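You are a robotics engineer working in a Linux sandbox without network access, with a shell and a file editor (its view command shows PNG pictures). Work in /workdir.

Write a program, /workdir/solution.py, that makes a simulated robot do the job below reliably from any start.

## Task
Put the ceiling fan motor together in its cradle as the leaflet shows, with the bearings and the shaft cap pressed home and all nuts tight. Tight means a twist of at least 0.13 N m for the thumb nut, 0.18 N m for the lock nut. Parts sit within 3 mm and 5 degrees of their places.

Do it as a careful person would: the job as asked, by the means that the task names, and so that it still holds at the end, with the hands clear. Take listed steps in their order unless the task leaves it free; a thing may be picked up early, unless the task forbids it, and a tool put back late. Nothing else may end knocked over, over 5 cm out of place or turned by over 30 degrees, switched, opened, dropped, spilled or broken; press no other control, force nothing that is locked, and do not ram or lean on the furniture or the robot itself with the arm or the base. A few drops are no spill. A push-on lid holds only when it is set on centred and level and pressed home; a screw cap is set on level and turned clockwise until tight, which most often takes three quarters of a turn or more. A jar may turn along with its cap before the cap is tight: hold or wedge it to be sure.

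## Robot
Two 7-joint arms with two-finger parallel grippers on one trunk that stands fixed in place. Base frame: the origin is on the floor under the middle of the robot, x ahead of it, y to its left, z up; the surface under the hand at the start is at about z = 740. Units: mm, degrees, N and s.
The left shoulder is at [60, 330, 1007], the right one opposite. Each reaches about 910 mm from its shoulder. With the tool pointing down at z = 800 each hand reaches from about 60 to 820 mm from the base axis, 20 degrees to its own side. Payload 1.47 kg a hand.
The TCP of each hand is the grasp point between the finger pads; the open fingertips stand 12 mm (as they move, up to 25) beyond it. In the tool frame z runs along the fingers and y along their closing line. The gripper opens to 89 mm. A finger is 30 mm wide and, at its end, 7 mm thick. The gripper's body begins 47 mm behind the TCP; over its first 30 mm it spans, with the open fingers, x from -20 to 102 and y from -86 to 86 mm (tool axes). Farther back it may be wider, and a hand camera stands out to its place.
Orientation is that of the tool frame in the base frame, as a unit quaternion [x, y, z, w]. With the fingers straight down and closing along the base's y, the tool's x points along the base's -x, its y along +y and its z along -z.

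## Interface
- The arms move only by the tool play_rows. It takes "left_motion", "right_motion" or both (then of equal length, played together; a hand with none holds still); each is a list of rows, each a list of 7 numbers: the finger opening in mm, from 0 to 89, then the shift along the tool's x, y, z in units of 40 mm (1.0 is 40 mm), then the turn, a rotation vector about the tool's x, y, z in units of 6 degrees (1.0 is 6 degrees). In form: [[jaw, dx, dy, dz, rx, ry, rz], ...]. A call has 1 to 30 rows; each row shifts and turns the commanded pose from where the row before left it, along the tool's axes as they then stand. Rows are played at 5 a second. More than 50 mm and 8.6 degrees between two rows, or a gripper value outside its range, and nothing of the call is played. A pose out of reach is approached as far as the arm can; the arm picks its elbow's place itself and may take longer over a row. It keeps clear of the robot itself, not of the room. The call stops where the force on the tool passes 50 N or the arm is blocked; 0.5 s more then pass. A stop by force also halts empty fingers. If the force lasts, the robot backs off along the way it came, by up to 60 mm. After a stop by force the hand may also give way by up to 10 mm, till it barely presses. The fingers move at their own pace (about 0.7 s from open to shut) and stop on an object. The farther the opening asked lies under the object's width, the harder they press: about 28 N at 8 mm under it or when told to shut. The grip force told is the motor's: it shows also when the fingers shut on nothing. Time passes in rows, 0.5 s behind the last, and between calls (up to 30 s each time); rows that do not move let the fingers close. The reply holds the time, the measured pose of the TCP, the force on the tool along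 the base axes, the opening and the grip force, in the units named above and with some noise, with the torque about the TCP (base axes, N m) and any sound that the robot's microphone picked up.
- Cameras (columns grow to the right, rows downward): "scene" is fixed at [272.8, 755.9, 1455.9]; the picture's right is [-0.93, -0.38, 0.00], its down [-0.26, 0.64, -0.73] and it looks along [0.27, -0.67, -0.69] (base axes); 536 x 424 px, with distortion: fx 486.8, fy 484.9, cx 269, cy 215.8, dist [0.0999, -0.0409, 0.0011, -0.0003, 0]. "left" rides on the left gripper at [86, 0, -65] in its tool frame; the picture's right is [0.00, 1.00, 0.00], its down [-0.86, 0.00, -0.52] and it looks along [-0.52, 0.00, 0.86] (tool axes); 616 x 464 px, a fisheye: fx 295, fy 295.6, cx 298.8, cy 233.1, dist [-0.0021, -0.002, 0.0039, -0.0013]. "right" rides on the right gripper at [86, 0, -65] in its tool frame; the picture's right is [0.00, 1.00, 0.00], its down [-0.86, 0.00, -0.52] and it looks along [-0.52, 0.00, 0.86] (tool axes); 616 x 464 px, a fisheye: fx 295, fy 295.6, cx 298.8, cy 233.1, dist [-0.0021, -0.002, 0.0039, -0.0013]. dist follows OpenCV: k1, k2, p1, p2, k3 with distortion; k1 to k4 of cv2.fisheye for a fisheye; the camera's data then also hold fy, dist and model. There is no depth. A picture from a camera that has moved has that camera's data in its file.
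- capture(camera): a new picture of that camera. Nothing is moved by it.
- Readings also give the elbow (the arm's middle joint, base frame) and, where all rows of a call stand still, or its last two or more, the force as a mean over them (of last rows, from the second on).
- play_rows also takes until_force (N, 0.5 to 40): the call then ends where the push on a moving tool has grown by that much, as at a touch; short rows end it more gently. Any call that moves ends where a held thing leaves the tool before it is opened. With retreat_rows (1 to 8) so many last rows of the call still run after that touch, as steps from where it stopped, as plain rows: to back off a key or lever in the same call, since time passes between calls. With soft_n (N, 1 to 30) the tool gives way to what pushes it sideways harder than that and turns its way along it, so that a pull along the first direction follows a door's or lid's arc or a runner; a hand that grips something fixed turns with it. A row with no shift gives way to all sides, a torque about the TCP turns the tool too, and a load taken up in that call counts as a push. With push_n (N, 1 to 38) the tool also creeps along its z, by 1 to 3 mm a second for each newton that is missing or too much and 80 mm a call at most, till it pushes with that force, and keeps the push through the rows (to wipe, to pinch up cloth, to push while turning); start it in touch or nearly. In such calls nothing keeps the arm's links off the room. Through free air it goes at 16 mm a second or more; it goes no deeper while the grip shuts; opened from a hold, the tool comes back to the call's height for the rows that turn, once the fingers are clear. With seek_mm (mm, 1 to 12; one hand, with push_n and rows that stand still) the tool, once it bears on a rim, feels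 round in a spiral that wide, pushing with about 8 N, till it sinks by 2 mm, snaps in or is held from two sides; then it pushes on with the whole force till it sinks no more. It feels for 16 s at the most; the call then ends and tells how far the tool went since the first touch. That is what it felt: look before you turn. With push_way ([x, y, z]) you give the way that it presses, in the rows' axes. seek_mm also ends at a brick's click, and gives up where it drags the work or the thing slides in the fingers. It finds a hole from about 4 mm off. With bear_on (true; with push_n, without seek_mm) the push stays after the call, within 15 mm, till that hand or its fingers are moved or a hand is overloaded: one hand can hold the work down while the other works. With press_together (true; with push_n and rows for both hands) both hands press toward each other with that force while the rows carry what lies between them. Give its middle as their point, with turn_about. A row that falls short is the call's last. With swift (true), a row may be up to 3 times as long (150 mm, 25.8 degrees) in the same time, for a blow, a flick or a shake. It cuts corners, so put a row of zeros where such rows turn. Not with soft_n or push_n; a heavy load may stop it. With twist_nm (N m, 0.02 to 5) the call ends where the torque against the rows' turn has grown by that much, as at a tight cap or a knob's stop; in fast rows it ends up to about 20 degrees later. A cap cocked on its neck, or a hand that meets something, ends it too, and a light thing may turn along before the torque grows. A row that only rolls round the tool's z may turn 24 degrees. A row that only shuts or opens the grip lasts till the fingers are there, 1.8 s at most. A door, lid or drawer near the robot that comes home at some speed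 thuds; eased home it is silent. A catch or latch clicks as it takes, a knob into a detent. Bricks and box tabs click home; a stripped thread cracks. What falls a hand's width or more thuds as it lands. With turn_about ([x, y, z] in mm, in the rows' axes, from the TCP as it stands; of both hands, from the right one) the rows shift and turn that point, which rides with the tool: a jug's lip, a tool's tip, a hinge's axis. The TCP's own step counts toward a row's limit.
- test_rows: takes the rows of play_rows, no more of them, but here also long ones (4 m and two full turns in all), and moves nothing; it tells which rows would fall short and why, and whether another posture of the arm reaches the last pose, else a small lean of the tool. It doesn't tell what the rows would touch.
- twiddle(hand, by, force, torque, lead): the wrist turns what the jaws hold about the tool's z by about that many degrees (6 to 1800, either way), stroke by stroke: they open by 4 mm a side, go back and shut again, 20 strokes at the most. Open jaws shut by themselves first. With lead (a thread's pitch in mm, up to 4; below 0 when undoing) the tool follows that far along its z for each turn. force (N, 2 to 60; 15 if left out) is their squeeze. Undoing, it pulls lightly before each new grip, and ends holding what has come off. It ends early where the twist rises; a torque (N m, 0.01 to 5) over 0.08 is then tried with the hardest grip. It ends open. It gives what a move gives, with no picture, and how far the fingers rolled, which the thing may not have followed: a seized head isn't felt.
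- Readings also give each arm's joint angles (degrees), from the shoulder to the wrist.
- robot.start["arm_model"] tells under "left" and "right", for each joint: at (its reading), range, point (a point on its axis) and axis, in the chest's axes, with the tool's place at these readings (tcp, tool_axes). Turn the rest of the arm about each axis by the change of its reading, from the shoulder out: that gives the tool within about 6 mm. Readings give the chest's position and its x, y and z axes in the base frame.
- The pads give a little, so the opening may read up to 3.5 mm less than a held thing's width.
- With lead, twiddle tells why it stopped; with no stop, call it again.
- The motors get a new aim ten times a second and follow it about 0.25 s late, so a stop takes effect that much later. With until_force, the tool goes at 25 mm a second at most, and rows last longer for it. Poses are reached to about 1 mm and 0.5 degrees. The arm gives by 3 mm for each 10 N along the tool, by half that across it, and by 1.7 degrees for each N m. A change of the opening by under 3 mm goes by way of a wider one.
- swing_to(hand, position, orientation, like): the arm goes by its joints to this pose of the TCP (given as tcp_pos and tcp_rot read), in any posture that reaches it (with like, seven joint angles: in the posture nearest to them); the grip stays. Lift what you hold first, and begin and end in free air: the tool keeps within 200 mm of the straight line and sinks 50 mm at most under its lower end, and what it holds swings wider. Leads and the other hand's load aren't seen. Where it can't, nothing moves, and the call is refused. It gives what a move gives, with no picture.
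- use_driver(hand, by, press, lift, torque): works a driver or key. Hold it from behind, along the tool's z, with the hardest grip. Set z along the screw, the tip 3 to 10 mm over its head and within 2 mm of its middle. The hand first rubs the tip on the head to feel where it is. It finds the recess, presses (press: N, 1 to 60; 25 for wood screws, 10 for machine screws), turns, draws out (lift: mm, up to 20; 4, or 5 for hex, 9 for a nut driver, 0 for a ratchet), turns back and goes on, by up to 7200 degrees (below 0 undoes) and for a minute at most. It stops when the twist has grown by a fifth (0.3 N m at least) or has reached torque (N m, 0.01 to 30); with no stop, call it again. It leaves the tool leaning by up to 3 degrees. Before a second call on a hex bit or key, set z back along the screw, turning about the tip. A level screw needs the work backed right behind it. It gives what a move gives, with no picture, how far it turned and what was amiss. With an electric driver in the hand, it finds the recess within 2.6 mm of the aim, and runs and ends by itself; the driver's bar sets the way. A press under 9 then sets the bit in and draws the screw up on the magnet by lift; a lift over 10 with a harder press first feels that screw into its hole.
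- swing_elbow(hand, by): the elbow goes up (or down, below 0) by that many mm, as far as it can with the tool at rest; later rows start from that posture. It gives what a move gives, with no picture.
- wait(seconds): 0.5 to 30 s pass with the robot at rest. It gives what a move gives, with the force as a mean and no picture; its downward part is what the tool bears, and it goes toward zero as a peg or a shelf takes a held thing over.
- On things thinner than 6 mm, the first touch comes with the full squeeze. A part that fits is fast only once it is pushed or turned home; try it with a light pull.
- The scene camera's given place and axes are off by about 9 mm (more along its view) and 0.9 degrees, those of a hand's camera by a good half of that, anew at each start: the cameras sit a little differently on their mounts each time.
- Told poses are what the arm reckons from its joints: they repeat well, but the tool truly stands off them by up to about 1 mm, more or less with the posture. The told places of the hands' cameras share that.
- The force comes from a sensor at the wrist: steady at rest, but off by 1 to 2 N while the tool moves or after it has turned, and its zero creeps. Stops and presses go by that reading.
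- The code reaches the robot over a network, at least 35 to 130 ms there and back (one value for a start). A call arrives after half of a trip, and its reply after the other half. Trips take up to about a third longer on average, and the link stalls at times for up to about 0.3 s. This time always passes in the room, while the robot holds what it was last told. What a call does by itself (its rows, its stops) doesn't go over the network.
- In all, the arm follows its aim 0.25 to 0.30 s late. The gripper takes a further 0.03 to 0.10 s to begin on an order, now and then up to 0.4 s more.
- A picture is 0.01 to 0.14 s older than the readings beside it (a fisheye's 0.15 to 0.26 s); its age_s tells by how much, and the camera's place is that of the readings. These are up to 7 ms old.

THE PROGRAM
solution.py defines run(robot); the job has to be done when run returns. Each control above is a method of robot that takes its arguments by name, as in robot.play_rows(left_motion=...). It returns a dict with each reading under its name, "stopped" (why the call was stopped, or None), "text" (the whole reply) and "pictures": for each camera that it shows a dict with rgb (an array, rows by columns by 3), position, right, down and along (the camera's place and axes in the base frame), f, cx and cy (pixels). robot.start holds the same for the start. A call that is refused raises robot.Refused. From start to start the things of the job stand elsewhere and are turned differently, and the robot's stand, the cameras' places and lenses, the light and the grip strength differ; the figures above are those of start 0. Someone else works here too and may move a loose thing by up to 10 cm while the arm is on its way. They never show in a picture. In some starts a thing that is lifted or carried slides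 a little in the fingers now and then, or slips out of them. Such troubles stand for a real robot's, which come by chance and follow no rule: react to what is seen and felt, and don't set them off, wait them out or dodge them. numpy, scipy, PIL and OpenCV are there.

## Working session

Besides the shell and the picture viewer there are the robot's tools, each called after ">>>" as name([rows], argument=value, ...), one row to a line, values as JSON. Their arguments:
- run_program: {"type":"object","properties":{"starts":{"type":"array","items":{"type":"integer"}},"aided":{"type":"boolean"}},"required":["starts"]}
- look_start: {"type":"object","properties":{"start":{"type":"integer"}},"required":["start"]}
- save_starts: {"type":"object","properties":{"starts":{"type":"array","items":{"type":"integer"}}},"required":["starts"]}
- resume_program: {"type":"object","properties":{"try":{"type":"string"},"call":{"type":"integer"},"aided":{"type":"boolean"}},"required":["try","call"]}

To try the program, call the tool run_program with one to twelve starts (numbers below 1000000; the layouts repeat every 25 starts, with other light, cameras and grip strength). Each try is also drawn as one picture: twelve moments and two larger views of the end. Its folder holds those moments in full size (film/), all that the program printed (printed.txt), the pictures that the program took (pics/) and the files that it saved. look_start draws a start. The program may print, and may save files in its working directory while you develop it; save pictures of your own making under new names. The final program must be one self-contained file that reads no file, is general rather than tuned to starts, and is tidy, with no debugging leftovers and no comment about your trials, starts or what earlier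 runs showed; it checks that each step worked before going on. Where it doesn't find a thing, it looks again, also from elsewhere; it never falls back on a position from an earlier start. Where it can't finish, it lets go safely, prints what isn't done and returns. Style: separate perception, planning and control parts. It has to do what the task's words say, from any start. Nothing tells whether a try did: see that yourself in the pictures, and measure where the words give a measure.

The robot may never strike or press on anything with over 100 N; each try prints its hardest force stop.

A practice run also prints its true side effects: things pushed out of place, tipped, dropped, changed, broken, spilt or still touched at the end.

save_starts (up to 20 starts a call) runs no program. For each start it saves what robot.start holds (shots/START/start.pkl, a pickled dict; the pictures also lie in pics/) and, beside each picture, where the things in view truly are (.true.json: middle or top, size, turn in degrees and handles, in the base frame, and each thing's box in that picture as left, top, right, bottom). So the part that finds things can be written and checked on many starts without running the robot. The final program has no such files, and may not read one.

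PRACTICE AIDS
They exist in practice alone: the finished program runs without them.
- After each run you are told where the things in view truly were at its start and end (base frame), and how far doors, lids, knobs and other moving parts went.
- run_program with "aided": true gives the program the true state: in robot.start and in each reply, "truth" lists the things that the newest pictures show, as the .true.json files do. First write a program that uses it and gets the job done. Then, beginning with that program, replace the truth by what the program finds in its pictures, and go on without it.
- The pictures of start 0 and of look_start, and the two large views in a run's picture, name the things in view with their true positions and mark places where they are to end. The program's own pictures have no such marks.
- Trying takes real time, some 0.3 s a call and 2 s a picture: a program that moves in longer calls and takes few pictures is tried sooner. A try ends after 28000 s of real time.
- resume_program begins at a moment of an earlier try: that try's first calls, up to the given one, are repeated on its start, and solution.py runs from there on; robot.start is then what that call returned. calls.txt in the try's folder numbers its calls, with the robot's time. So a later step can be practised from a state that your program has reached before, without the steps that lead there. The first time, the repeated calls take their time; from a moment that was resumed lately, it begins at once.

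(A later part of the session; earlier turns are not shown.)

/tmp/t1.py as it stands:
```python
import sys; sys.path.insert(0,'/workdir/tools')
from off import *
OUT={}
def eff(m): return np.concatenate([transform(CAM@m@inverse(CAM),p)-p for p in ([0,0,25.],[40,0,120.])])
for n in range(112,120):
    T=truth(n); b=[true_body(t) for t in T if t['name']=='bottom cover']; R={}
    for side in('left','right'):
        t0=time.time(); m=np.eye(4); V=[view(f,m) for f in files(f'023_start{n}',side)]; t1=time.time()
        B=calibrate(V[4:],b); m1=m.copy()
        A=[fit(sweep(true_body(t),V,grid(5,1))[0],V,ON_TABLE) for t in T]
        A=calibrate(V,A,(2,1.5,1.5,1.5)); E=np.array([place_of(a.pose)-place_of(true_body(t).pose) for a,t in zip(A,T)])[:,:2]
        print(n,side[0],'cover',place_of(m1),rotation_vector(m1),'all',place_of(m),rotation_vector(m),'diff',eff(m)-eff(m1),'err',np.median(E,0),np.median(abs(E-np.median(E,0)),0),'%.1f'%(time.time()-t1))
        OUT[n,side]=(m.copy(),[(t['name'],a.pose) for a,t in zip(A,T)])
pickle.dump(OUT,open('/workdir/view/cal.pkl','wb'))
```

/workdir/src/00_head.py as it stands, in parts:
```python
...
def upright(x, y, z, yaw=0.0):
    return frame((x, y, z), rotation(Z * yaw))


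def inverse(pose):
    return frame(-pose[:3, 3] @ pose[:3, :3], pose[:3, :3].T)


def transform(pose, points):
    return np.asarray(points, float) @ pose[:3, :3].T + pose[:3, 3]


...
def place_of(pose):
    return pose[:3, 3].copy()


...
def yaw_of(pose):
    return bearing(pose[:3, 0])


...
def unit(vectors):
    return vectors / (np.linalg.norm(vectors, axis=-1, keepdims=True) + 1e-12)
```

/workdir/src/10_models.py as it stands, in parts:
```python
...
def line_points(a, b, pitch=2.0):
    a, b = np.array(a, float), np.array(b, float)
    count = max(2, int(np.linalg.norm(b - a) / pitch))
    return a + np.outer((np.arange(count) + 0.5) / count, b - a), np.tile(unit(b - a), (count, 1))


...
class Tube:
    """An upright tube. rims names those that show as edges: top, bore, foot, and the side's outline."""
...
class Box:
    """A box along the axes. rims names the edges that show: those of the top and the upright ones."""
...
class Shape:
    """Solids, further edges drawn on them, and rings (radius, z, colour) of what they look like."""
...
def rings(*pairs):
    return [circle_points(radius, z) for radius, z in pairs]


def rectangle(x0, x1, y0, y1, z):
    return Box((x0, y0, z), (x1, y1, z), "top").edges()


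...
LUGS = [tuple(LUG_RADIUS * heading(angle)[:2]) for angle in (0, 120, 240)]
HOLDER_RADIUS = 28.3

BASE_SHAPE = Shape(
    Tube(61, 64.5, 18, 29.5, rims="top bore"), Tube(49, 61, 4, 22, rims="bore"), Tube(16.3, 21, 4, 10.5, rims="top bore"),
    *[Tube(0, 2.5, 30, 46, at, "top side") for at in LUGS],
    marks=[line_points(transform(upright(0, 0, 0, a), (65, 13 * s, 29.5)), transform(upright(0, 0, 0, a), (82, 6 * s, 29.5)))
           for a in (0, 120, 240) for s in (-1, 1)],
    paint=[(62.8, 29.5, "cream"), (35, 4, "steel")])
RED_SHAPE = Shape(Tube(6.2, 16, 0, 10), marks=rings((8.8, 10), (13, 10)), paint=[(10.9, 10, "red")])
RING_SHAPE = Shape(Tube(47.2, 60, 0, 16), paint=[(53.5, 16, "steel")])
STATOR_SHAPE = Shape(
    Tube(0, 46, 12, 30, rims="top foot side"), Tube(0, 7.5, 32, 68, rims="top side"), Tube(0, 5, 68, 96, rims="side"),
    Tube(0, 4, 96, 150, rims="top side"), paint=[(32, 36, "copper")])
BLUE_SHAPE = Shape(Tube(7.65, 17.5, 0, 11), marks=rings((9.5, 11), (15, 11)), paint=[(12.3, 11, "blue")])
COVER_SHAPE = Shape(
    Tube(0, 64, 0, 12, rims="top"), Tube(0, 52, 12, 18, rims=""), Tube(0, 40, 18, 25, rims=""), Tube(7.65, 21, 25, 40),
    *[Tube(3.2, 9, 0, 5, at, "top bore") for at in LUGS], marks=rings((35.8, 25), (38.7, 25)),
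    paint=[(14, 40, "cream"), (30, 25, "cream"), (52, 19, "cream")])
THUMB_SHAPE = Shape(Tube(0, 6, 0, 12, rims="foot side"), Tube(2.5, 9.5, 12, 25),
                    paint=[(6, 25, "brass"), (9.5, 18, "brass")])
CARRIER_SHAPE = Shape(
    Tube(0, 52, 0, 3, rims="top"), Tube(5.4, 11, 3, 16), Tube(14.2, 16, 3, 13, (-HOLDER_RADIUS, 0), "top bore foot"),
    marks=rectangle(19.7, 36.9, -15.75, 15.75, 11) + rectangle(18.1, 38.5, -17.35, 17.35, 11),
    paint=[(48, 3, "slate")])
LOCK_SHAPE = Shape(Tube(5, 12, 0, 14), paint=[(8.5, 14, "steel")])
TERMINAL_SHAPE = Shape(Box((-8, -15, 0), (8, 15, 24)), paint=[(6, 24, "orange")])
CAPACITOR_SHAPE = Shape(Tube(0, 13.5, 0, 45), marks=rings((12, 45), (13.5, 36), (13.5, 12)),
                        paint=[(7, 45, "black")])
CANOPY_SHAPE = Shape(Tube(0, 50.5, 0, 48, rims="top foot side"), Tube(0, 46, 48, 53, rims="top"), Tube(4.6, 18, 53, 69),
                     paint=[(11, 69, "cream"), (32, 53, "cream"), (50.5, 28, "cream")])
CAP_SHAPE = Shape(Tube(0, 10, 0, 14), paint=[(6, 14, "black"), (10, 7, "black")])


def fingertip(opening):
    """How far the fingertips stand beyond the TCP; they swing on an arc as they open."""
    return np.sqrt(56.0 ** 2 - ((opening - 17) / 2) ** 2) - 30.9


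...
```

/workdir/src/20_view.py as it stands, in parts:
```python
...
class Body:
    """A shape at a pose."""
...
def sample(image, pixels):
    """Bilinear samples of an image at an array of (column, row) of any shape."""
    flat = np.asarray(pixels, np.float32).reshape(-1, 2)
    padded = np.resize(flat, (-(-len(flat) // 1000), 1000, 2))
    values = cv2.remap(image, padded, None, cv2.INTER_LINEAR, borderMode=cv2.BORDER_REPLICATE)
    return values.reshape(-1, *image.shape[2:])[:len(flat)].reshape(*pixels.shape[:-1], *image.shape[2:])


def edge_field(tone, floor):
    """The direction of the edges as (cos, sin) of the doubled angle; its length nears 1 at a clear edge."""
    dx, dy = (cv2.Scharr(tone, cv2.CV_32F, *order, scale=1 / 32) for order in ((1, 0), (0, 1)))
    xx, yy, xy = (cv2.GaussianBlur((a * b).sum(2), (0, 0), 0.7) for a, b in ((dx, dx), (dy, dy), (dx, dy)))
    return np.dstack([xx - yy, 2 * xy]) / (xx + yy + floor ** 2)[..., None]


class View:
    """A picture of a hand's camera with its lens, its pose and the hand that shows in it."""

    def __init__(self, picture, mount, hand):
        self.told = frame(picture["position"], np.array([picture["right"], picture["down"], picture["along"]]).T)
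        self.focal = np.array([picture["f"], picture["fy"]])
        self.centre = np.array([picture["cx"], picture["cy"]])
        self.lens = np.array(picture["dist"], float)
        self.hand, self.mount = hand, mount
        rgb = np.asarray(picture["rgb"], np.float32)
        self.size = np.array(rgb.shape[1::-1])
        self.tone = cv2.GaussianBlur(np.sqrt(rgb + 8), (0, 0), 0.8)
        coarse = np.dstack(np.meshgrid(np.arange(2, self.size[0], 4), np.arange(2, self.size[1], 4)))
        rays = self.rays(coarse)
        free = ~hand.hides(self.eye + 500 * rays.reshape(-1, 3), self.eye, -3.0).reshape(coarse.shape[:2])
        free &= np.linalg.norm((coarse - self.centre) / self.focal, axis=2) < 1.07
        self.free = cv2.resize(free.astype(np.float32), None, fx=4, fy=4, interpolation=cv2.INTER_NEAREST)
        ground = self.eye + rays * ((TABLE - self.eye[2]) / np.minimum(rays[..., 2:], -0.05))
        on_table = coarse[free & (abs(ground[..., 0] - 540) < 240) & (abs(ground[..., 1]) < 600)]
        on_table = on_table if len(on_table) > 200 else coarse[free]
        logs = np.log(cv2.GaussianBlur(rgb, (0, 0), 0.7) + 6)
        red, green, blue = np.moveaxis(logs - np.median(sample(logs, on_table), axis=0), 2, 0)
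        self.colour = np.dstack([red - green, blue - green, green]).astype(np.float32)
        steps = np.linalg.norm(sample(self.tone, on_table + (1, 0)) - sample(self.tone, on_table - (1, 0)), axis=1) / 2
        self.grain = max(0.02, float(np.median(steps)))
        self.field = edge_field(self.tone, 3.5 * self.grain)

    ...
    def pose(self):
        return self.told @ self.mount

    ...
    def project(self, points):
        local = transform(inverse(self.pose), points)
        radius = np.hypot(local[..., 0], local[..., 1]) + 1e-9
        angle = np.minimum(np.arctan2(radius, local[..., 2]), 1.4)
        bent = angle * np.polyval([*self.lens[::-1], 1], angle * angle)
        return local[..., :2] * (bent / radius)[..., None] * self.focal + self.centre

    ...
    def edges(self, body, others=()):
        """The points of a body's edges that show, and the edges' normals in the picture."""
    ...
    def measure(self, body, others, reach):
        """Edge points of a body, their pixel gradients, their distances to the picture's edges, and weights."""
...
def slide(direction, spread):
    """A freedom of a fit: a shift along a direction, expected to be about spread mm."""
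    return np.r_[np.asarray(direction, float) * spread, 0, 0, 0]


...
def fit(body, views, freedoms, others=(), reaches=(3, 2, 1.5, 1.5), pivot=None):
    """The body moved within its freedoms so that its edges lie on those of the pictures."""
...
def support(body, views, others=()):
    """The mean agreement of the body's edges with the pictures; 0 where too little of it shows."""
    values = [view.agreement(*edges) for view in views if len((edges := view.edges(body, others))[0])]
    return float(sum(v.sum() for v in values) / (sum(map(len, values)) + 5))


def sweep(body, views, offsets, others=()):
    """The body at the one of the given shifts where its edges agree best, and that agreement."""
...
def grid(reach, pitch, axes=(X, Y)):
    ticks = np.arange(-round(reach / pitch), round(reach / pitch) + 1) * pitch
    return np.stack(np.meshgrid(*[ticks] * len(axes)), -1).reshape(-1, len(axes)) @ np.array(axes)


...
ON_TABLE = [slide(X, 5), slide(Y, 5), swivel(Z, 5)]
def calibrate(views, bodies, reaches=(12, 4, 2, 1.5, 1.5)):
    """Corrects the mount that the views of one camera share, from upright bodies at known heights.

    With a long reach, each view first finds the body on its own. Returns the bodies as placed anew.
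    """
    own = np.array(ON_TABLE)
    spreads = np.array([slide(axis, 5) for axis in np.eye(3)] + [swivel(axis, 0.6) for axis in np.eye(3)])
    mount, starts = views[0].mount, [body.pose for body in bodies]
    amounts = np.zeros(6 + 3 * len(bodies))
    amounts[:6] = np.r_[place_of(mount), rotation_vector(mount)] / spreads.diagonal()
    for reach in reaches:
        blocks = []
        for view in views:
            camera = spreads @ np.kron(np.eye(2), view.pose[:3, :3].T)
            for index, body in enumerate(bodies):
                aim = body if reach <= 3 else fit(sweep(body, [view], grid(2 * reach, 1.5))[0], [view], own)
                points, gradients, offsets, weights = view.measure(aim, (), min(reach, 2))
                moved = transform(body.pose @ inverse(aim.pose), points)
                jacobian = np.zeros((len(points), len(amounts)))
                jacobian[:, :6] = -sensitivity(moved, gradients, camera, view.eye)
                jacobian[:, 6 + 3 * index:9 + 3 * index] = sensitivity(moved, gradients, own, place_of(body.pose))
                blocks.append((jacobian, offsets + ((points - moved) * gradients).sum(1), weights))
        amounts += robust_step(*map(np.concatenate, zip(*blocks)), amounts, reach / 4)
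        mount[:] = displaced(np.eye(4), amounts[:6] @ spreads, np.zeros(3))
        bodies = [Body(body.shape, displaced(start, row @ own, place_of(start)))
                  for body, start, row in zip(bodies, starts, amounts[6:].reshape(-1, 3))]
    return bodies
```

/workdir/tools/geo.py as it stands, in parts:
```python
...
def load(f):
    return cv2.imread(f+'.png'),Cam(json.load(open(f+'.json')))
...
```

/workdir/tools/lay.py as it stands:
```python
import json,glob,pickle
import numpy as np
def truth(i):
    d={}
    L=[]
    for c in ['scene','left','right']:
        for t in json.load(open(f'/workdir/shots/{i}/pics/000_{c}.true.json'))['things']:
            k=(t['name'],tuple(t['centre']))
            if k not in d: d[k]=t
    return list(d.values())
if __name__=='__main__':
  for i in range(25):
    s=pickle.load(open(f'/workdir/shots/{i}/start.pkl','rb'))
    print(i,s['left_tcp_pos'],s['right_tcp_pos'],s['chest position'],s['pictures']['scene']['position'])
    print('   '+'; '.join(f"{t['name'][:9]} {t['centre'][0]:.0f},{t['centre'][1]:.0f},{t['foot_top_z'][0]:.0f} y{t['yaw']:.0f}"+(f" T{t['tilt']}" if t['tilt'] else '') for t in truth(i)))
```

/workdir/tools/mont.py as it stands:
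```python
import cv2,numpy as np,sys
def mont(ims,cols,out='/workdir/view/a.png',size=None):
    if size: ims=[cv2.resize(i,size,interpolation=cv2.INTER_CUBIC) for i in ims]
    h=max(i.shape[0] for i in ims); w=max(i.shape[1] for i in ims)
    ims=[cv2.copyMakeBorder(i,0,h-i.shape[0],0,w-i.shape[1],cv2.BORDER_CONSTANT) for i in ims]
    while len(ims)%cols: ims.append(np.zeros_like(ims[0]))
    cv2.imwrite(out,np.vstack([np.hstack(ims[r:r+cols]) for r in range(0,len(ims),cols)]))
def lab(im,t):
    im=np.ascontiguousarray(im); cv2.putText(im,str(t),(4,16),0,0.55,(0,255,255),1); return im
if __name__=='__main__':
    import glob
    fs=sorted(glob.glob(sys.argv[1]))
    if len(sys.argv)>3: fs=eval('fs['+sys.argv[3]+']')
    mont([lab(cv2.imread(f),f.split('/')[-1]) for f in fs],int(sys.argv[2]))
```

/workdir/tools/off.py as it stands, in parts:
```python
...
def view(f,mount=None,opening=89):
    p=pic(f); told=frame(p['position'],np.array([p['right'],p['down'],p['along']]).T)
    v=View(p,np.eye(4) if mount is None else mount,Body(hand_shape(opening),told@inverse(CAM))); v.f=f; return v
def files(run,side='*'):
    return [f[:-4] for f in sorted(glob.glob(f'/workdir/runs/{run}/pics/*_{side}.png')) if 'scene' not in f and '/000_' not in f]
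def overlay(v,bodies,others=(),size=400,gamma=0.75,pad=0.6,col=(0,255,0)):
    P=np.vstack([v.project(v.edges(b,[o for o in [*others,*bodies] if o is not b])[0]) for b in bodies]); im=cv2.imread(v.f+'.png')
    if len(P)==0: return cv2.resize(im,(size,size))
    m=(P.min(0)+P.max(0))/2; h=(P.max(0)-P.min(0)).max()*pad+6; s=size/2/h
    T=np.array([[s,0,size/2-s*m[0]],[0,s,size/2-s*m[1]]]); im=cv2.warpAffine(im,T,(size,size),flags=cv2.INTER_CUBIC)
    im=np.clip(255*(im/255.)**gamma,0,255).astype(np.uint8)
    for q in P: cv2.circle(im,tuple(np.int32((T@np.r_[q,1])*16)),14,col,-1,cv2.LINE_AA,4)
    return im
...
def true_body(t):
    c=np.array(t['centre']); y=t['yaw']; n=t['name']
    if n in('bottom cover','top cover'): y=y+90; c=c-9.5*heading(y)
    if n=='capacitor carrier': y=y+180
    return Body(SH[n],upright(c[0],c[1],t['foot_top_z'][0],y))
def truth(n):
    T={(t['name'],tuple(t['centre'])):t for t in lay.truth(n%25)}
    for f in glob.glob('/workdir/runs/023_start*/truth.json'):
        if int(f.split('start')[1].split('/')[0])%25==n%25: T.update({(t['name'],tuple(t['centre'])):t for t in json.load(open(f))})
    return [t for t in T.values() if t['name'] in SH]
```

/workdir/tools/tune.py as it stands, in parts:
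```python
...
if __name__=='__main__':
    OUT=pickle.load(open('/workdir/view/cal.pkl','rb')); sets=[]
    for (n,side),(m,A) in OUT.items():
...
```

```bash
cd /workdir/src && python3 - <<'EOF'
s=open('10_models.py').read()
i=s.index('BASE_SHAPE = '); j=s.index('def fingertip')
s=s[:i]+'''BASE_SHAPE = Shape(
    Tube(61.4, 64.8, 18, 29.4, rims="top bore"), Tube(49, 61.4, 4, 21.2, rims="bore"),
    Tube(16.3, 20.8, 4, 12, rims="top bore"), *[Tube(0, 2.5, 30, 46, at, "side") for at in LUGS],
    marks=[line_points(*transform(upright(0, 0, 29.4, angle), [(65, 13 * side, 0), (82, 6 * side, 0)]), 1.2)
           for angle in (0, 120, 240) for side in (-1, 1)],
    paint=[(63, 29.4, "cream"), (35, 4, "steel")])
RED_SHAPE = Shape(Tube(6.2, 15.9, 0.7, 9.7), marks=rings((9, 10), (13, 10)), paint=[(11, 10, "red")])
RING_SHAPE = Shape(Tube(47.1, 59.7, 1.2, 15.7), paint=[(53.5, 16, "steel")])
STATOR_SHAPE = Shape(
    Tube(0, 46, 12.5, 30.3), Tube(0, 7.5, 32, 68.5, rims="top side"), Tube(0, 5, 68, 96, rims="side"),
    Tube(0, 3.9, 96, 150, rims="top side"), paint=[(32, 36, "copper")])
BLUE_SHAPE = Shape(Tube(7.65, 17.4, 0.8, 10.7), marks=rings((10, 11), (14.6, 11)), paint=[(12.3, 11, "blue")])
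COVER_SHAPE = Shape(
    Tube(0, 64.4, 0, 12, rims="top"), Tube(0, 52, 12, 18, rims=""), Tube(0, 40, 18, 25, rims=""),
    Tube(0, 21.2, 25, 39), *[Tube(2.9, 8.7, 0, 5.7, at, "top bore") for at in LUGS],
    marks=rings((35.6, 25), (39.1, 25), (7.5, 40.3)), paint=[(14, 40, "cream"), (30, 25, "cream"), (52, 19, "cream")])
THUMB_SHAPE = Shape(Tube(0, 6, 0.2, 13, rims="foot side"), Tube(2.4, 9.5, 12.8, 24.8),
                    paint=[(6, 25, "brass"), (9.5, 18, "brass")])
CARRIER_SHAPE = Shape(
    Tube(0, 51.8, 0, 3.3, rims="top"), Tube(5, 11, 3.5, 16.2), Tube(14.3, 15.9, 3.5, 11.3, (-HOLDER_RADIUS, 0), "top bore foot"),
    marks=rectangle(19.6, 37.1, -15.8, 15.8, 10.3) + rectangle(18.3, 38.4, -17.1, 17.1, 10.3), paint=[(48, 3, "slate")])
LOCK_SHAPE = Shape(Tube(4.8, 11.7, 1, 13.6), paint=[(8.5, 14, "steel")])
TERMINAL_SHAPE = Shape(Box((-8, -15, 0), (8, 15, 24)), paint=[(6, 24, "orange")])
CAPACITOR_SHAPE = Shape(Tube(0, 13.5, 0, 44.6), marks=rings((11.8, 45), (13.5, 36.3), (13.5, 12)),
                        paint=[(7, 45, "black")])
CANOPY_SHAPE = Shape(
    Tube(0, 50, 0, 47.5), Tube(0, 45.6, 47.5, 53.4, rims="top"), Tube(0, 17.6, 53.2, 67.5), marks=rings((4.2, 69.2)),
    paint=[(11, 69, "cream"), (32, 53, "cream"), (50, 28, "cream")])
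CAP_SHAPE = Shape(Tube(0, 9.7, 0.6, 12.6), paint=[(6, 14, "black"), (9.7, 7, "black")])


'''+s[j:]
open('10_models.py','w').write(s)
EOF
cd /workdir; python3 tools/tune.py | cut -c1-420; python3 /tmp/t1.py
```

```text
rotor ring: [r59.7 z15.7 -0.08 -0.16 w0.86] [r47.1 z15.7 -0.01 -0.42 w0.93] [r59.7 z1.2 -0.10 +0.64 w0.84] 
wound fan stator: [r46.0 z30.3 -0.08 +0.18 w0.63] [r46.0 z12.5 -0.20 +0.95 w0.51] [r7.5 z68.5 -0.18 +0.84 w0.36] [r3.9 z150.0 -0.49 +0.18 w0.37] 
top cover: [r64.4 z12.0 +0.27 -0.13 w0.87] [r21.2 z39.0 -0.02 -0.57 w0.65] [r21.2 z25.0 +0.44 -0.27 w0.79] [r8.7 z5.7 -0.09 -0.25 w0.65] [r2.9 z5.7 -0.23 -0.53 w0.28] [r8.7 z5.7 -0.10 +0.40 w0.69] [r2.9 z5.7 -0.38 +0.63 w0.28] [r8.7 z5.7 -0.03 -0.18 w0.64] [r2.9 z5.7 -0.29 -0.17 w0.27] [r35.6 z25.0 -0.11 +0.01 w0.71] [r39.1 z25.0 +0.22 +0.17 w0.73] [r7.5 z40.3 -0.13 +0.16 w0.87] 
capacitor carrier: [r51.8 z3.3 -0.27 +0.77 w0.37] [r11.0 z16.2 +0.02 +0.04 w0.61] [r5.0 z16.2 -0.37 +0.25 w0.73] [r11.0 z3.5 -0.10 +0.45 w0.57] [r15.9 z11.3 -0.60 -0.97 w0.65] [r14.3 z11.3 +0.51 -1.13 w0.68] [r15.9 z3.5 +0.74 +0.58 w0.64] [line[20. -0. 10.] +0.23 -1.14 w0.67] [line[ 28. -16.  10.] +0.66 -1.06 w0.60] [line[37.  0. 10.] +1.09 -0.51 w0.61] [line[28. 16. 10.] +0.74 -1.17 w0.63] [line[18.  0. 10.] -0.88 -
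terminal block: [line[-8.  0. 24.] -0.03 -0.21 w0.69] [line[  0. -15.  24.] +0.04 -0.08 w0.60] [line[ 8.  0. 24.] +0.04 -0.29 w0.63] [line[ 0. 15. 24.] +0.02 -0.06 w0.60] 
thumb nut: [r6.0 z0.2 +0.01 +0.17 w0.65] [r9.5 z24.8 +0.02 -0.23 w0.75] [r2.4 z24.8 -0.12 +0.42 w0.37] [r9.5 z12.8 +0.18 +0.57 w0.43] 
red bearing: [r15.9 z9.7 -0.09 +0.04 w0.82] [r6.2 z9.7 -0.06 -0.12 w0.76] [r15.9 z0.7 +0.06 +0.08 w0.73] [r9.0 z10.0 +0.12 +0.16 w0.80] [r13.0 z10.0 -0.05 +0.00 w0.84] 
lock nut: [r11.7 z13.6 -0.11 -0.32 w0.70] [r4.8 z13.6 -0.09 +0.38 w0.70] [r11.7 z1.0 -0.14 +0.65 w0.73] 
shaft cap: [r9.7 z12.6 +0.07 -0.45 w0.74] [r9.7 z0.6 -0.13 +0.36 w0.89] 
bottom cover: [r64.8 z29.4 +0.05 +0.71 w0.82] [r61.4 z29.4 +0.54 -1.28 w0.90] [r49.0 z21.2 +0.04 -0.14 w0.74] [r20.8 z12.0 -0.01 -0.39 w0.28] [r16.3 z12.0 +0.10 +1.27 w0.65] [line[73. -9. 29.] -0.33 +0.21 w0.81] [line[73.  9. 29.] +0.06 -0.68 w0.79] [line[-29.  68.  29.] -0.13 -0.15 w0.80] [line[-45.  59.  29.] +0.23 +0.04 w0.76] [line[-45. -59.  29.] -0.12 -0.06 w0.78] [line[-29. -68.  29.] +0.37 +0.49 w0.81] 
round capacitor: [r13.5 z44.6 +0.14 -0.75 w0.77] [r13.5 z0.0 -0.38 -0.43 w0.31] [r11.8 z45.0 -0.33 +0.16 w0.83] [r13.5 z36.3 -0.30 -0.11 w0.60] [r13.5 z12.0 -0.01 +0.09 w0.39] 
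canopy: [r50.0 z47.5 -0.44 -0.38 w0.90] [r50.0 z0.0 +0.95 -0.07 w0.68] [r45.6 z53.4 -0.22 +0.22 w0.74] [r17.6 z67.5 -0.57 -0.79 w0.56] [r17.6 z53.2 +0.26 +0.11 w0.78] [r4.2 z69.2 -0.23 +0.10 w0.66] 
blue bearing: [r17.4 z10.7 -0.02 -0.01 w0.78] [r7.7 z10.7 +0.01 -0.28 w0.71] [r17.4 z0.8 +0.05 +0.28 w0.75] [r10.0 z11.0 +0.38 +0.14 w0.80] [r14.6 z11.0 -0.13 -0.05 w0.82] 
112 l cover [ 2.47 -2.   -5.31] [-0.44  0.   -0.05] all [ 4.34  1.1  -5.6 ] [ 0.2  -0.36 -0.43] diff [-1.49  1.26 -0.88 -0.43  0.33 -1.33] err [ 1.01 -0.69] [0.4  0.31] 2.1
112 r cover [ 3.46 -0.55  0.48] [-0.53 -0.43  0.16] all [2.53 0.73 0.08] [-0.26 -0.22 -0.28] diff [-0.47 -0.28 -0.59 -0.02 -0.69 -0.78] err [ 0.38 -0.39] [0.33 0.28] 2.1
113 l cover [12.24 -2.04 -0.44] [ 0.31 -1.35 -0.42] all [ 9.47 -2.6  -0.15] [ 0.22 -0.71 -0.23] diff [ 0.18 -1.51  0.42  0.02 -0.55  0.5 ] err [2.49 1.49] [1.22 1.2 ] 2.2
113 r cover [  3.89  -0.43 -11.97] [ 0.55  0.01 -0.16] all [  5.07  -0.69 -12.47] [ 0.51 -0.22  0.14] diff [ 0.42  0.56 -0.35  0.35  0.77 -0.32] err [ 0.01 -1.14] [0.27 0.18] 2.1
114 l cover [ 2.87 -0.75  1.93] [-0.81  0.3  -0.02] all [3.21 2.13 0.93] [-0.19  0.24 -0.03] diff [-0.99  0.21 -1.41  0.04  0.12 -1.83] err [-0.36  0.75] [0.2  0.35] 2.1
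114 r cover [ 0.9  -3.41 -8.16] [-0.3   0.14  0.07] all [ 1.17 -1.19 -9.08] [0.16 0.08 0.43] diff [-0.69 -0.03 -1.24  0.07  0.43 -1.56] err [0.92 0.48] [0.22 0.33] 2.1
115 l cover [-4.67  0.85  6.21] [-0.74  0.21  0.28] all [-4.94  2.05  6.11] [-0.51  0.3  -0.52] diff [-0.61  0.31 -0.35 -0.23 -0.75 -0.51] err [-0.35  1.19] [0.13 0.32] 2.2
115 r cover [-0.9   3.79  2.33] [-0.21  0.04  0.14] all [-1.67  3.65  2.02] [-0.23  0.19  0.37] diff [ 0.25 -0.54 -0.23  0.22 -0.03 -0.22] err [0.27 0.73] [0.26 0.24] 2.2
116 l cover [-4.66  2.32  3.62] [-0.62  0.31  0.11] all [-3.71  5.02  3.12] [-0.04  0.13  0.07] diff [-1.16  0.57 -0.96 -0.21  0.31 -1.35] err [-0.34 -1.1 ] [0.37 0.23] 2.1
116 r cover [ 1.82 -2.09 -6.86] [ 0.53  0.12 -0.4 ] all [ 2.33 -1.22 -8.25] [0.74 0.03 0.07] diff [ 0.31  0.09 -1.32  0.66  0.67 -1.47] err [0.11 1.09] [0.55 0.45] 2.0
117 l cover [ 1.23  3.26 -4.48] [-0.33  0.38 -0.19] all [ 2.07  5.07 -5.23] [0.05 0.19 0.64] diff [-0.59  0.04 -1.02  0.03  1.03 -1.28] err [-0.33  1.51] [0.27 0.15] 2.0
117 r cover [-2.66  5.17 -3.54] [-0.51 -0.29 -0.02] all [-2.59  6.42 -4.34] [-0.25 -0.3   0.07] diff [-0.24  0.01 -0.93  0.19  0.13 -1.11] err [0.24 0.69] [0.27 0.25] 2.1
118 l cover [-1.89  4.26  0.47] [ 1.11 -0.48 -0.39] all [-0.08  3.    2.12] [ 0.88 -0.8  -0.27] diff [-0.13  1.08  1.73 -0.51  0.92  1.89] err [ 0.24 -3.32] [3.05 2.28] 2.1
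118 r cover [-3.31 -1.13 -3.21] [-0.56 -0.11 -0.14] all [-3.55  0.99 -3.23] [-0.13 -0.07  0.46] diff [-1.13 -0.43 -0.46 -0.42  0.48 -0.76] err [-0.46 -0.32] [0.27 0.35] 2.1
119 l cover [-2.37  0.62 -4.11] [-0.63  0.39  0.1 ] all [-1.33  2.14 -4.53] [-0.32  0.17  0.49] diff [-0.6   0.4  -0.67 -0.09  0.72 -0.88] err [-1.02  0.98] [0.25 0.42] 2.0
119 r cover [  3.05  -2.88 -11.64] [ 0.12 -0.33  0.15] all [  2.    -3.39 -12.17] [ 0.03 -0.13 -0.13] diff [ 0.57 -0.5  -0.32  0.43 -0.69 -0.26] err [0.43 0.85] [0.26 0.28] 2.1
```

```bash
cd /workdir; cat > /tmp/t3.py <<'EOF'
import sys; sys.path.insert(0,'/workdir/tools')
from off import *
ims=[]
for n in (113,118):
    T=truth(n); b=[true_body(t) for t in T if t['name']=='bottom cover']
    m=np.eye(4); V=[view(f,m) for f in files(f'023_start{n}','left')][4:]
    for v in V:
        a,s=sweep(b[0],[v],grid(24,1.5)); a=fit(a,[v],ON_TABLE+[slide(Z,10)],reaches=(4,3,2,1.5)); print(n,place_of(a.pose)-place_of(b[0].pose),round(yaw_of(a.pose),2),round(s,2),round(support(a,[v]),2),v.eye)
    B=calibrate(V,b); ims+=[overlay(v,B,size=400) for v in V]
mont(ims,4)
EOF
python3 /tmp/t3.py; grep -n "left to" runs/023_start118/log.txt | cut -c1-150
```

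```text
113 [ 2.62  7.32 -2.46] 0.11 0.82 0.82 [ 584.4   70.4 1038.5]
113 [ 9.04 -1.86  5.03] 0.21 0.8 0.8 [ 560.8   25.4 1029.3]
113 [3.54 5.9  5.83] -0.08 0.79 0.78 [ 706.7    9.2 1003.9]
113 [-6.17 -0.32  5.54] 0.13 0.81 0.81 [ 605.6  115.2 1029.2]
118 [-2.69 -4.15  0.2 ] 0.76 0.83 0.82 [ 581.   117.9 1040. ]
118 [-3.18  0.74  1.95] -0.31 0.8 0.83 [ 561.3   71.9 1030.1]
118 [ 0.24 -4.83  1.23] -0.45 0.73 0.73 [ 707.9   66.1 1005. ]
118 [ 4.38 -3.05  1.49] -0.07 0.79 0.82 [ 599.8  164.5 1030.4]
3:left to [ 690  370 1030] err [ 0.5 -1.7 -0.1] rot [ 0.   0.1 -0.1] F [ 0.5 -0.1  1. ] open 89.0 
4:left to [ 690  120 1030] err [-1.  -0.1 -0.4] rot [0.1 0.  0. ] F [0.9 0.  1.1] open 89.0 
5:left to [ 420  120 1030] err [-1.4  0.6  0.5] rot [ 0.  -0.2 -0.1] F [ 0.6 -0.6  1.2] open 89.0 
6:left to [544.9 134.8 940. ] err [-1.1  0.   0. ] rot [ 0.4  0.2 -0.1] F [ 0.7 -0.1  1. ] open 89.0 
7:left to [584.7 128.  940. ] err [-1.6  0.1 -0.3] rot [-0.   0.2 -0.2] F [ 0.1 -0.6  0.6] open 89.0 
8:left to [629.6 100.6 940. ] err [-1.  -0.9  0.7] rot [-0.  -0.1 -0.1] F [ 1.  -0.4  0.6] open 89.0 
9:left to [578.3 112.  940. ] err [-1.1 -0.8  0.1] rot [ 0.1 -0.1 -0. ] F [ 0.8 -0.3  0.7] open 89.0 
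10:left to [518.3 172.  980. ] err [-1.2 -0.2  0.1] rot [-0.   0.1 -0.3] F [ 0.8 -0.1  0.6] open 89.0 
11:left to [ 350  400 1030] err [-1.5 -0.6  0.9] rot [ 0.2  0.  -0.2] F [ 0.8 -0.1  0.8] open 89.0 
```

View /workdir/view/a.png

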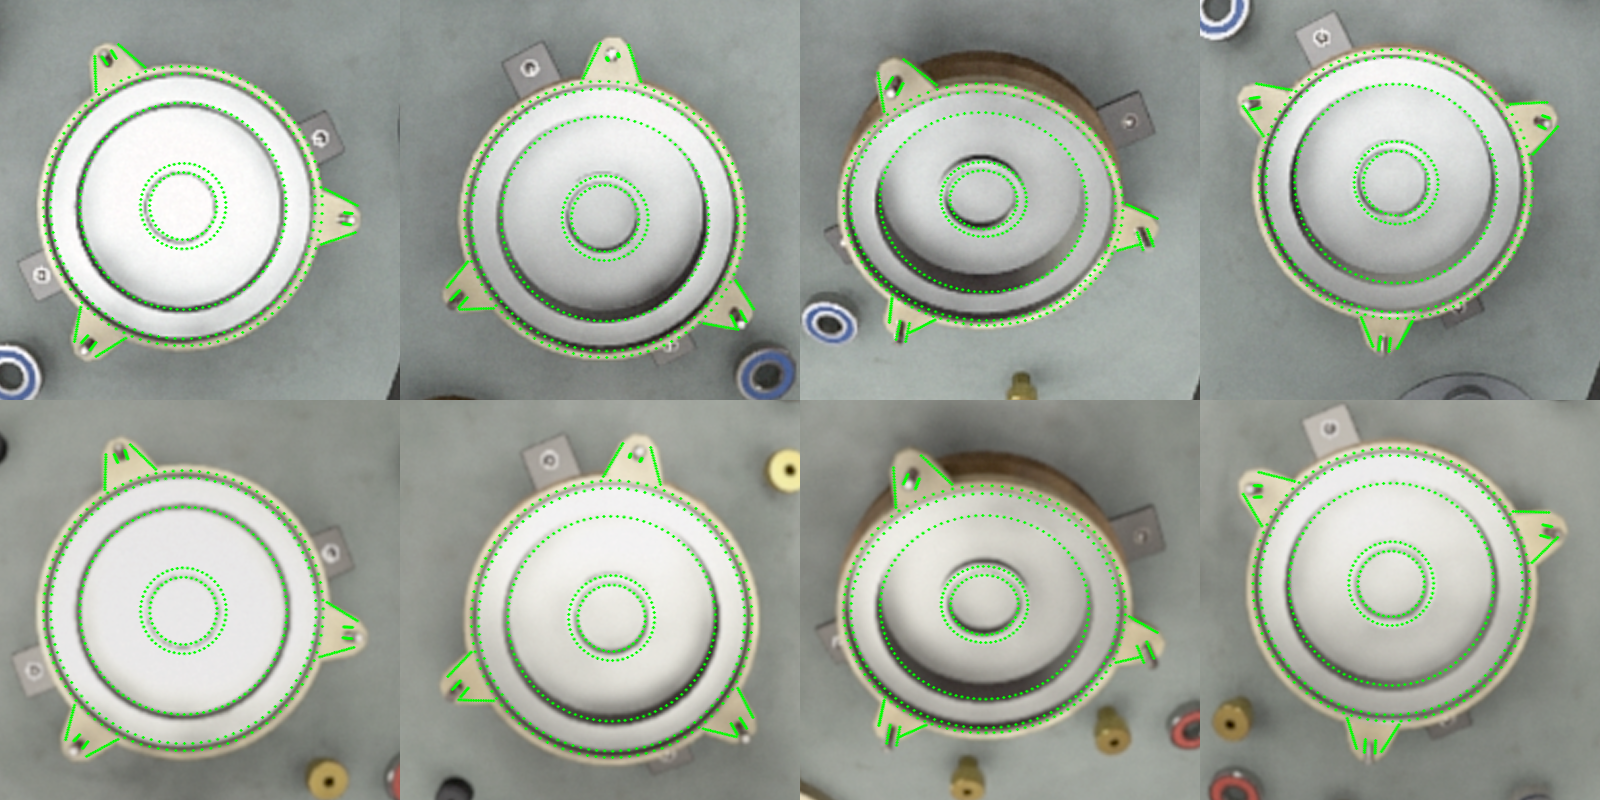

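```bash
cd /workdir/src && python3 - <<'EOF'
s=open('20_view.py').read()
i=s.index('def edge_field'); j=s.index('class View')
s=s[:i]+'''def edge_field(tone, floor, thin):
    """The direction of the edges as (cos, sin) of the doubled angle; its length nears 1 at a clear edge."""
    dx, dy = (cv2.Scharr(tone, cv2.CV_32F, *order, scale=1 / 32) for order in ((1, 0), (0, 1)))
    xx, yy, xy = ((a * b).sum(2) for a, b in ((dx, dx), (dy, dy), (dx, dy)))
    energy = xx + yy
    doubled = np.dstack([xx - yy, 2 * xy]) / (energy + floor ** 2)[..., None]
    if not thin:
        return cv2.GaussianBlur(doubled, (0, 0), 0.7)
    angle = np.arctan2(2 * xy, xx - yy) / 2
    across = np.dstack([np.cos(angle), np.sin(angle)])
    pixels = np.dstack(np.meshgrid(np.arange(tone.shape[1]), np.arange(tone.shape[0])))
    ridge = (energy >= sample(energy, pixels + across)) & (energy > sample(energy, pixels - across))
    return 2.2 * cv2.GaussianBlur(doubled * ridge[..., None], (0, 0), 0.9)


'''+s[j:]
s=s.replace("self.field = edge_field(self.tone, 3.5 * self.grain)","self.field = edge_field(self.tone, 3.5 * self.grain, thin=True)")
s=s.replace("aim = body if reach <= 3 else fit(sweep(body, [view], grid(2 * reach, 1.5))[0], [view], own)",
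"""aim = body
                if reach > 3:
                    for offsets in (grid(2 * reach, 1.5), grid(3, 0.75), None):
                        if offsets is None:
                            break
                        depths = np.arange(-15, 16, 3)[:, None] * unit(place_of(aim.pose) - view.eye)
                        aim = sweep(body if len(offsets) > 81 else aim, [view], (offsets + depths[:, None]).reshape(-1, 3))[0]
                    aim = fit(aim, [view], ON_TABLE + [slide(Z, 5)], reaches=(2, 1.5))""")
open('20_view.py','w').write(s)
EOF
cd /workdir; sed -i 's/B=calibrate(V\[4:\],b)/B=calibrate(V[4:],b,(12,1.5,1.5,1.5))/' /tmp/t1.py; python3 /tmp/t1.py
```

```text
112 l cover [ 2.63 -1.98 -5.32] [-0.43 -0.03 -0.09] all [ 4.32  1.08 -5.61] [ 0.19 -0.36 -0.43] diff [-1.48  1.15 -0.88 -0.44  0.31 -1.32] err [ 1.01 -0.68] [0.4  0.31] 2.9
112 r cover [2.94 0.   0.47] [-0.42 -0.32  0.14] all [2.56 0.75 0.1 ] [-0.26 -0.23 -0.28] diff [-0.2   0.01 -0.46  0.07 -0.49 -0.57] err [ 0.36 -0.39] [0.13 0.28] 2.9
113 l cover [ 5.02 -4.34  4.83] [-0.13  0.46  0.04] all [ 5.51 -3.7   4.66] [-0.01  0.36  0.23] diff [-0.26  0.21 -0.29 -0.05  0.37 -0.38] err [ 0.72 -0.86] [0.18 0.22] 2.9
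113 r cover [  3.81  -1.49 -11.97] [ 0.35  0.02 -0.2 ] all [  5.08  -0.69 -12.48] [ 0.51 -0.22  0.14] diff [-0.16  0.6  -0.61  0.11  0.83 -0.73] err [ 0.01 -1.18] [0.24 0.17] 2.8
114 l cover [ 2.91 -0.44  1.89] [-0.75  0.3  -0.03] all [3.17 2.15 0.94] [-0.19  0.25 -0.03] diff [-0.86  0.16 -1.31  0.07  0.1  -1.69] err [-0.4   0.76] [0.25 0.28] 3.0
114 r cover [ 0.76 -3.   -8.2 ] [-0.22  0.17  0.04] all [ 1.17 -1.1  -9.06] [0.18 0.08 0.43] diff [-0.55  0.04 -1.12  0.11  0.51 -1.4 ] err [0.9  0.51] [0.18 0.31] 3.1
115 l cover [-4.35  1.1   6.3 ] [-0.7   0.15  0.25] all [-4.9   2.06  6.1 ] [-0.51  0.3  -0.52] diff [-0.42  0.15 -0.38 -0.11 -0.81 -0.51] err [-0.34  1.21] [0.1  0.31] 3.1
115 r cover [-0.89  3.54  2.34] [-0.26  0.03  0.1 ] all [-1.66  3.6   2.02] [-0.23  0.19  0.38] diff [ 0.15 -0.57 -0.27  0.19 -0.   -0.29] err [0.27 0.76] [0.24 0.3 ] 3.1
116 l cover [-4.15  2.53  3.64] [-0.57  0.2   0.06] all [-3.71  5.05  3.1 ] [-0.04  0.12  0.07] diff [-1.04  0.28 -0.96 -0.15  0.2  -1.32] err [-0.33 -1.09] [0.35 0.24] 3.2
116 r cover [ 2.18 -2.27 -6.83] [ 0.49  0.05 -0.35] all [ 2.34 -1.22 -8.23] [0.74 0.03 0.08] diff [ 0.21 -0.09 -1.38  0.62  0.51 -1.56] err [0.01 1.01] [0.53 0.44] 3.1
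117 l cover [ 1.16  2.98 -4.48] [-0.38  0.39 -0.12] all [ 2.07  5.07 -5.22] [0.04 0.19 0.63] diff [-0.74  0.12 -1.07 -0.04  1.   -1.37] err [-0.32  1.49] [0.33 0.09] 3.2
117 r cover [-2.99  5.26 -3.52] [-0.5  -0.22  0.02] all [-2.6   6.35 -4.36] [-0.26 -0.29  0.07] diff [-0.14  0.21 -0.93  0.26  0.22 -1.09] err [0.28 0.66] [0.32 0.25] 2.9
118 l cover [-3.15 -1.76 12.99] [-0.03 -0.19 -0.3 ] all [-3.22  0.21 12.63] [ 0.39 -0.16 -0.34] diff [-0.83  0.01 -0.69 -0.12 -0.03 -0.99] err [ 0.06 -0.99] [0.25 0.23] 3.2
118 r cover [-3.43 -0.14 -3.19] [-0.37 -0.09 -0.08] all [-3.53  1.01 -3.23] [-0.13 -0.07  0.46] diff [-0.59 -0.33 -0.27 -0.2   0.47 -0.43] err [-0.51 -0.22] [0.27 0.38] 3.2
119 l cover [-2.05  0.99 -4.1 ] [-0.56  0.33  0.06] all [-1.33  2.15 -4.54] [-0.32  0.17  0.49] diff [-0.4   0.19 -0.62 -0.01  0.65 -0.78] err [-1.01  0.98] [0.3 0.4] 3.1
119 r cover [  2.95  -3.16 -11.65] [ 0.06 -0.31  0.09] all [  1.99  -3.44 -12.21] [ 0.02 -0.13 -0.13] diff [ 0.47 -0.47 -0.39  0.41 -0.59 -0.37] err [0.46 0.96] [0.24 0.3 ] 2.8
```

```bash
cd /workdir; cat > /tmp/t4.py <<'EOF'
import sys; sys.path.insert(0,'/workdir/tools')
from off import *
OUT=pickle.load(open('/workdir/view/cal.pkl','rb')); ims=[]
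def fingers(w):
    t=fingertip(w); h=w/2
    return Shape(Box((-15,h,t-30),(15,h+7,t)),Box((-15,-h-7,t-30),(15,-h,t)))
for n,side,k in((112,'left',0),(113,'right',3),(118,'left',3),(119,'right',0)):
    v=view(files(f'023_start{n}',side)[k],OUT[n,side][0]); H=v.hand; v.hand=Body(Shape(Box((0,0,-200),(1,1,-199))),H.pose)
    P=v.project(v.edges(Body(fingers(88.9),H.pose))[0]); im=cv2.imread(v.f+'.png')
    for cx in (165,435):
        s=3.6; T=np.array([[s,0,230-s*cx],[0,s,230-s*335]]); o=cv2.warpAffine(im,T,(460,460),flags=cv2.INTER_CUBIC); o=np.clip(255*(o/255.)**0.5,0,255).astype(np.uint8)
        for q in P: cv2.circle(o,tuple(np.int32((T@np.r_[q,1])*16)),16,(0,255,0),-1,cv2.LINE_AA,4)
        ims.append(o)
mont(ims,4)
EOF
python3 /tmp/t4.py
```

```text
(no output)
```

View /workdir/view/a.png

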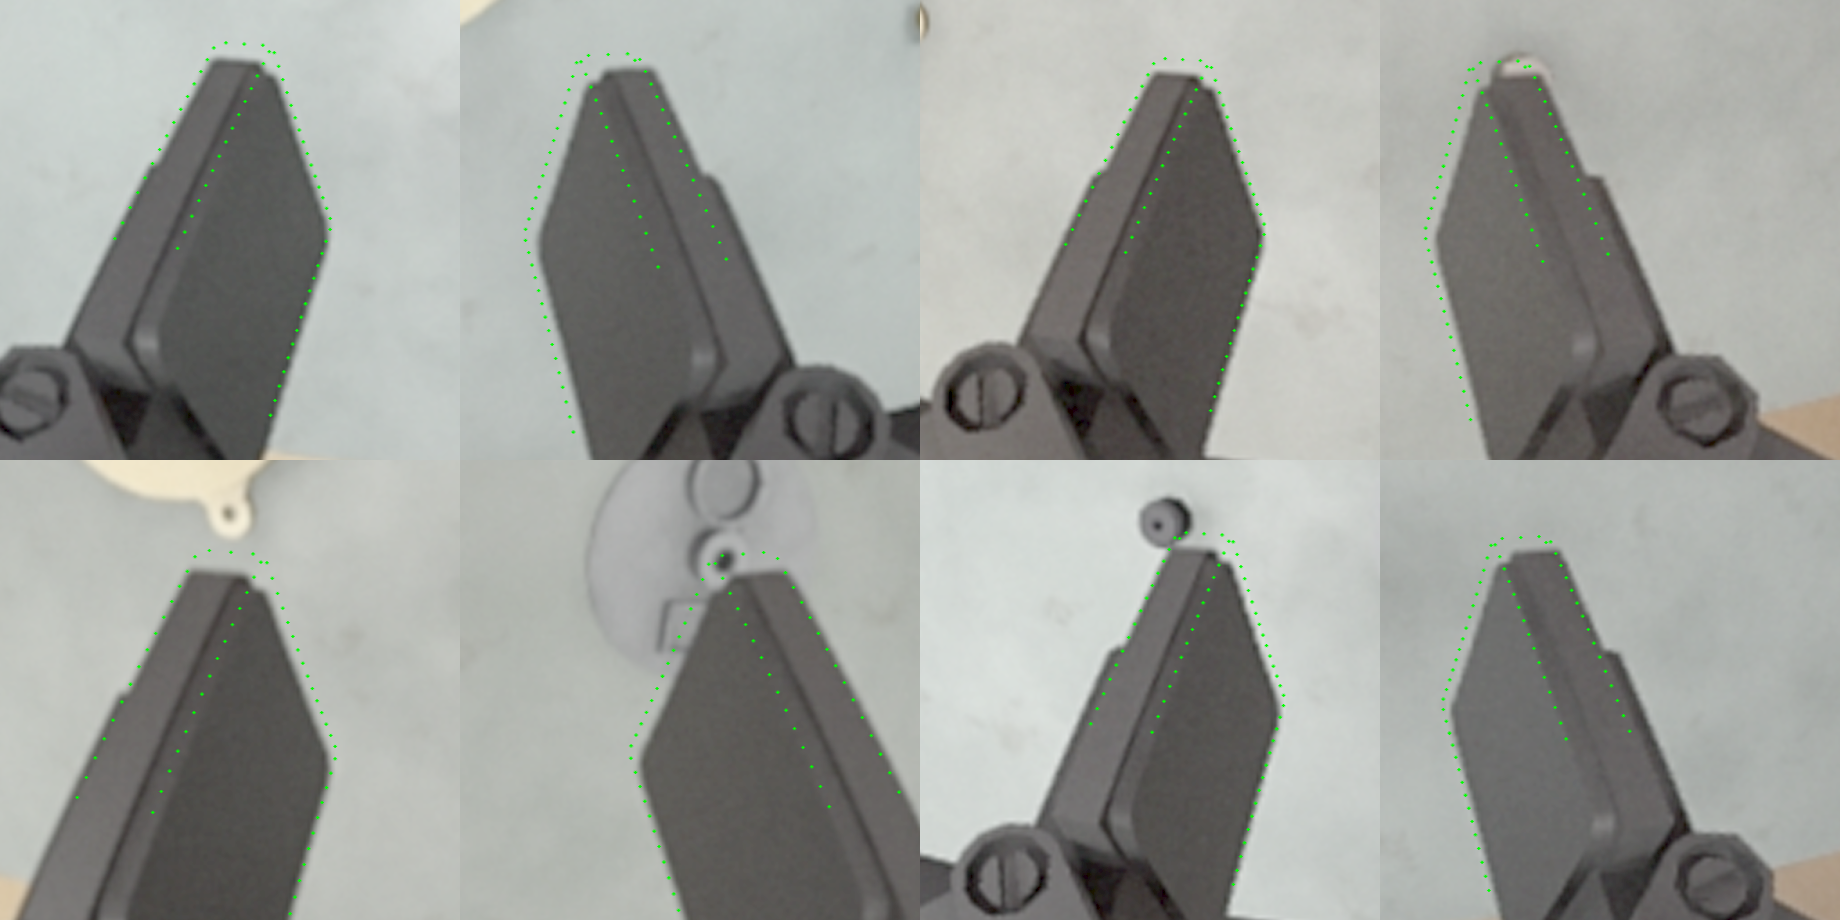

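```bash
cd /workdir; cat > /tmp/t5.py <<'EOF'
import sys; sys.path.insert(0,'/workdir/tools')
from off import *
from scipy.optimize import least_squares
OUT=pickle.load(open('/workdir/view/cal.pkl','rb'))
t=fingertip(88.9); h=88.9/2
def lines(p):
    L=[]
    for s in(-1,1):
        L+=[line_points((15,s*(h+p[0]),t-18),(15,s*(h+p[0]),t-4),1),line_points((15,s*(h+3),t+p[1]),(15,s*(h+6),t+p[1]),0.5),
            line_points((-10,s*(h+0.5),t+p[2]),(10,s*(h+0.5),t+p[2]),1),line_points((p[3],s*(h+0.5),t-28),(p[3],s*(h+0.5),t-6),1)]
    return L
VS={k:[view(f,m) for f in files(f'023_start{k[0]}',k[1])[::2]] for k,(m,A) in OUT.items()}
p=np.array([7,-1.5,-2,-14.]); nohand=Shape(Box((0,0,-200),(1,1,-199)))
for V in VS.values():
    for v in V: v.hand=Body(nohand,v.hand.pose)
for it in range(3):
    R={}
    for k,V in VS.items():
        row=[]
        for j,l in enumerate(lines(p)):
            sh=Shape(nohand.solids[0]); sh.edges=lambda e,l=l:l; d=[[0,1,0],[0,0,1],[0,0,1],[1,0,0]][j%4]; d=np.array(d)*(np.sign(l[0][0,1]) if j%4==0 else 1); vals=[]
            for v in V:
                P,g,o,w=v.measure(Body(sh,v.hand.pose),(),6); vals+=list(o/(g@(v.hand.pose[:3,:3]@d)))
            row.append(np.median(vals))
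        R[k]=np.array(row)
    M=np.array(list(R.values())); p+=(M.mean(0)[:4]+M.mean(0)[4:])/2; print(p,M.mean(0),M.std(0))
for k,V in VS.items():
    sh=Shape(nohand.solids[0]); L=lines(p); sh.edges=lambda e:(np.vstack([l[0] for l in L]),np.vstack([l[1] for l in L])); v=V[0]; H=v.hand.pose
    b=fit(Body(sh,H),[v],[slide(H[:3,i],3) for i in range(3)],reaches=(6,4,2,1.5)); print(k,place_of(inverse(H)@b.pose),round(support(b,[v]),2))
EOF
python3 /tmp/t5.py
```

```text
[  7.36  -2.45  -1.41 -15.46] [-0.14 -0.95  1.31 -2.44  0.87 -0.95 -0.13 -0.47] [0.17 0.32 0.36 0.42 0.26 0.31 0.32 0.59]
[  7.37  -2.44  -1.4  -15.5 ] [-0.5  -0.    0.74 -1.04  0.52  0.03 -0.71  0.96] [0.18 0.33 0.36 0.41 0.27 0.33 0.32 0.63]
[  7.37  -2.44  -1.39 -15.5 ] [-0.51 -0.02  0.73 -1.01  0.51  0.01 -0.72  1.  ] [0.18 0.33 0.36 0.42 0.26 0.33 0.32 0.64]
(112, 'left') [ 0.01  0.83 -0.1 ] 0.85
(112, 'right') [0.16 0.63 0.12] 0.8
(113, 'left') [0.04 0.37 0.26] 0.82
(113, 'right') [-0.11  0.7   0.18] 0.83
(114, 'left') [0.31 0.45 0.3 ] 0.85
(114, 'right') [ 0.04  0.58 -0.14] 0.86
(115, 'left') [0.01 0.39 0.05] 0.84
(115, 'right') [-0.13  0.44  0.11] 0.86
(116, 'left') [0.06 0.43 0.06] 0.82
(116, 'right') [0.25 0.63 0.16] 0.84
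(117, 'left') [-0.14  0.07 -0.16] 0.83
(117, 'right') [ 0.19  0.43 -0.04] 0.89
(118, 'left') [-0.23  0.26 -0.02] 0.84
(118, 'right') [-0.08  0.4  -0.07] 0.88
(119, 'left') [-0.23  0.29 -0.32] 0.87
(119, 'right') [-0.01  0.3  -0.07] 0.84
```

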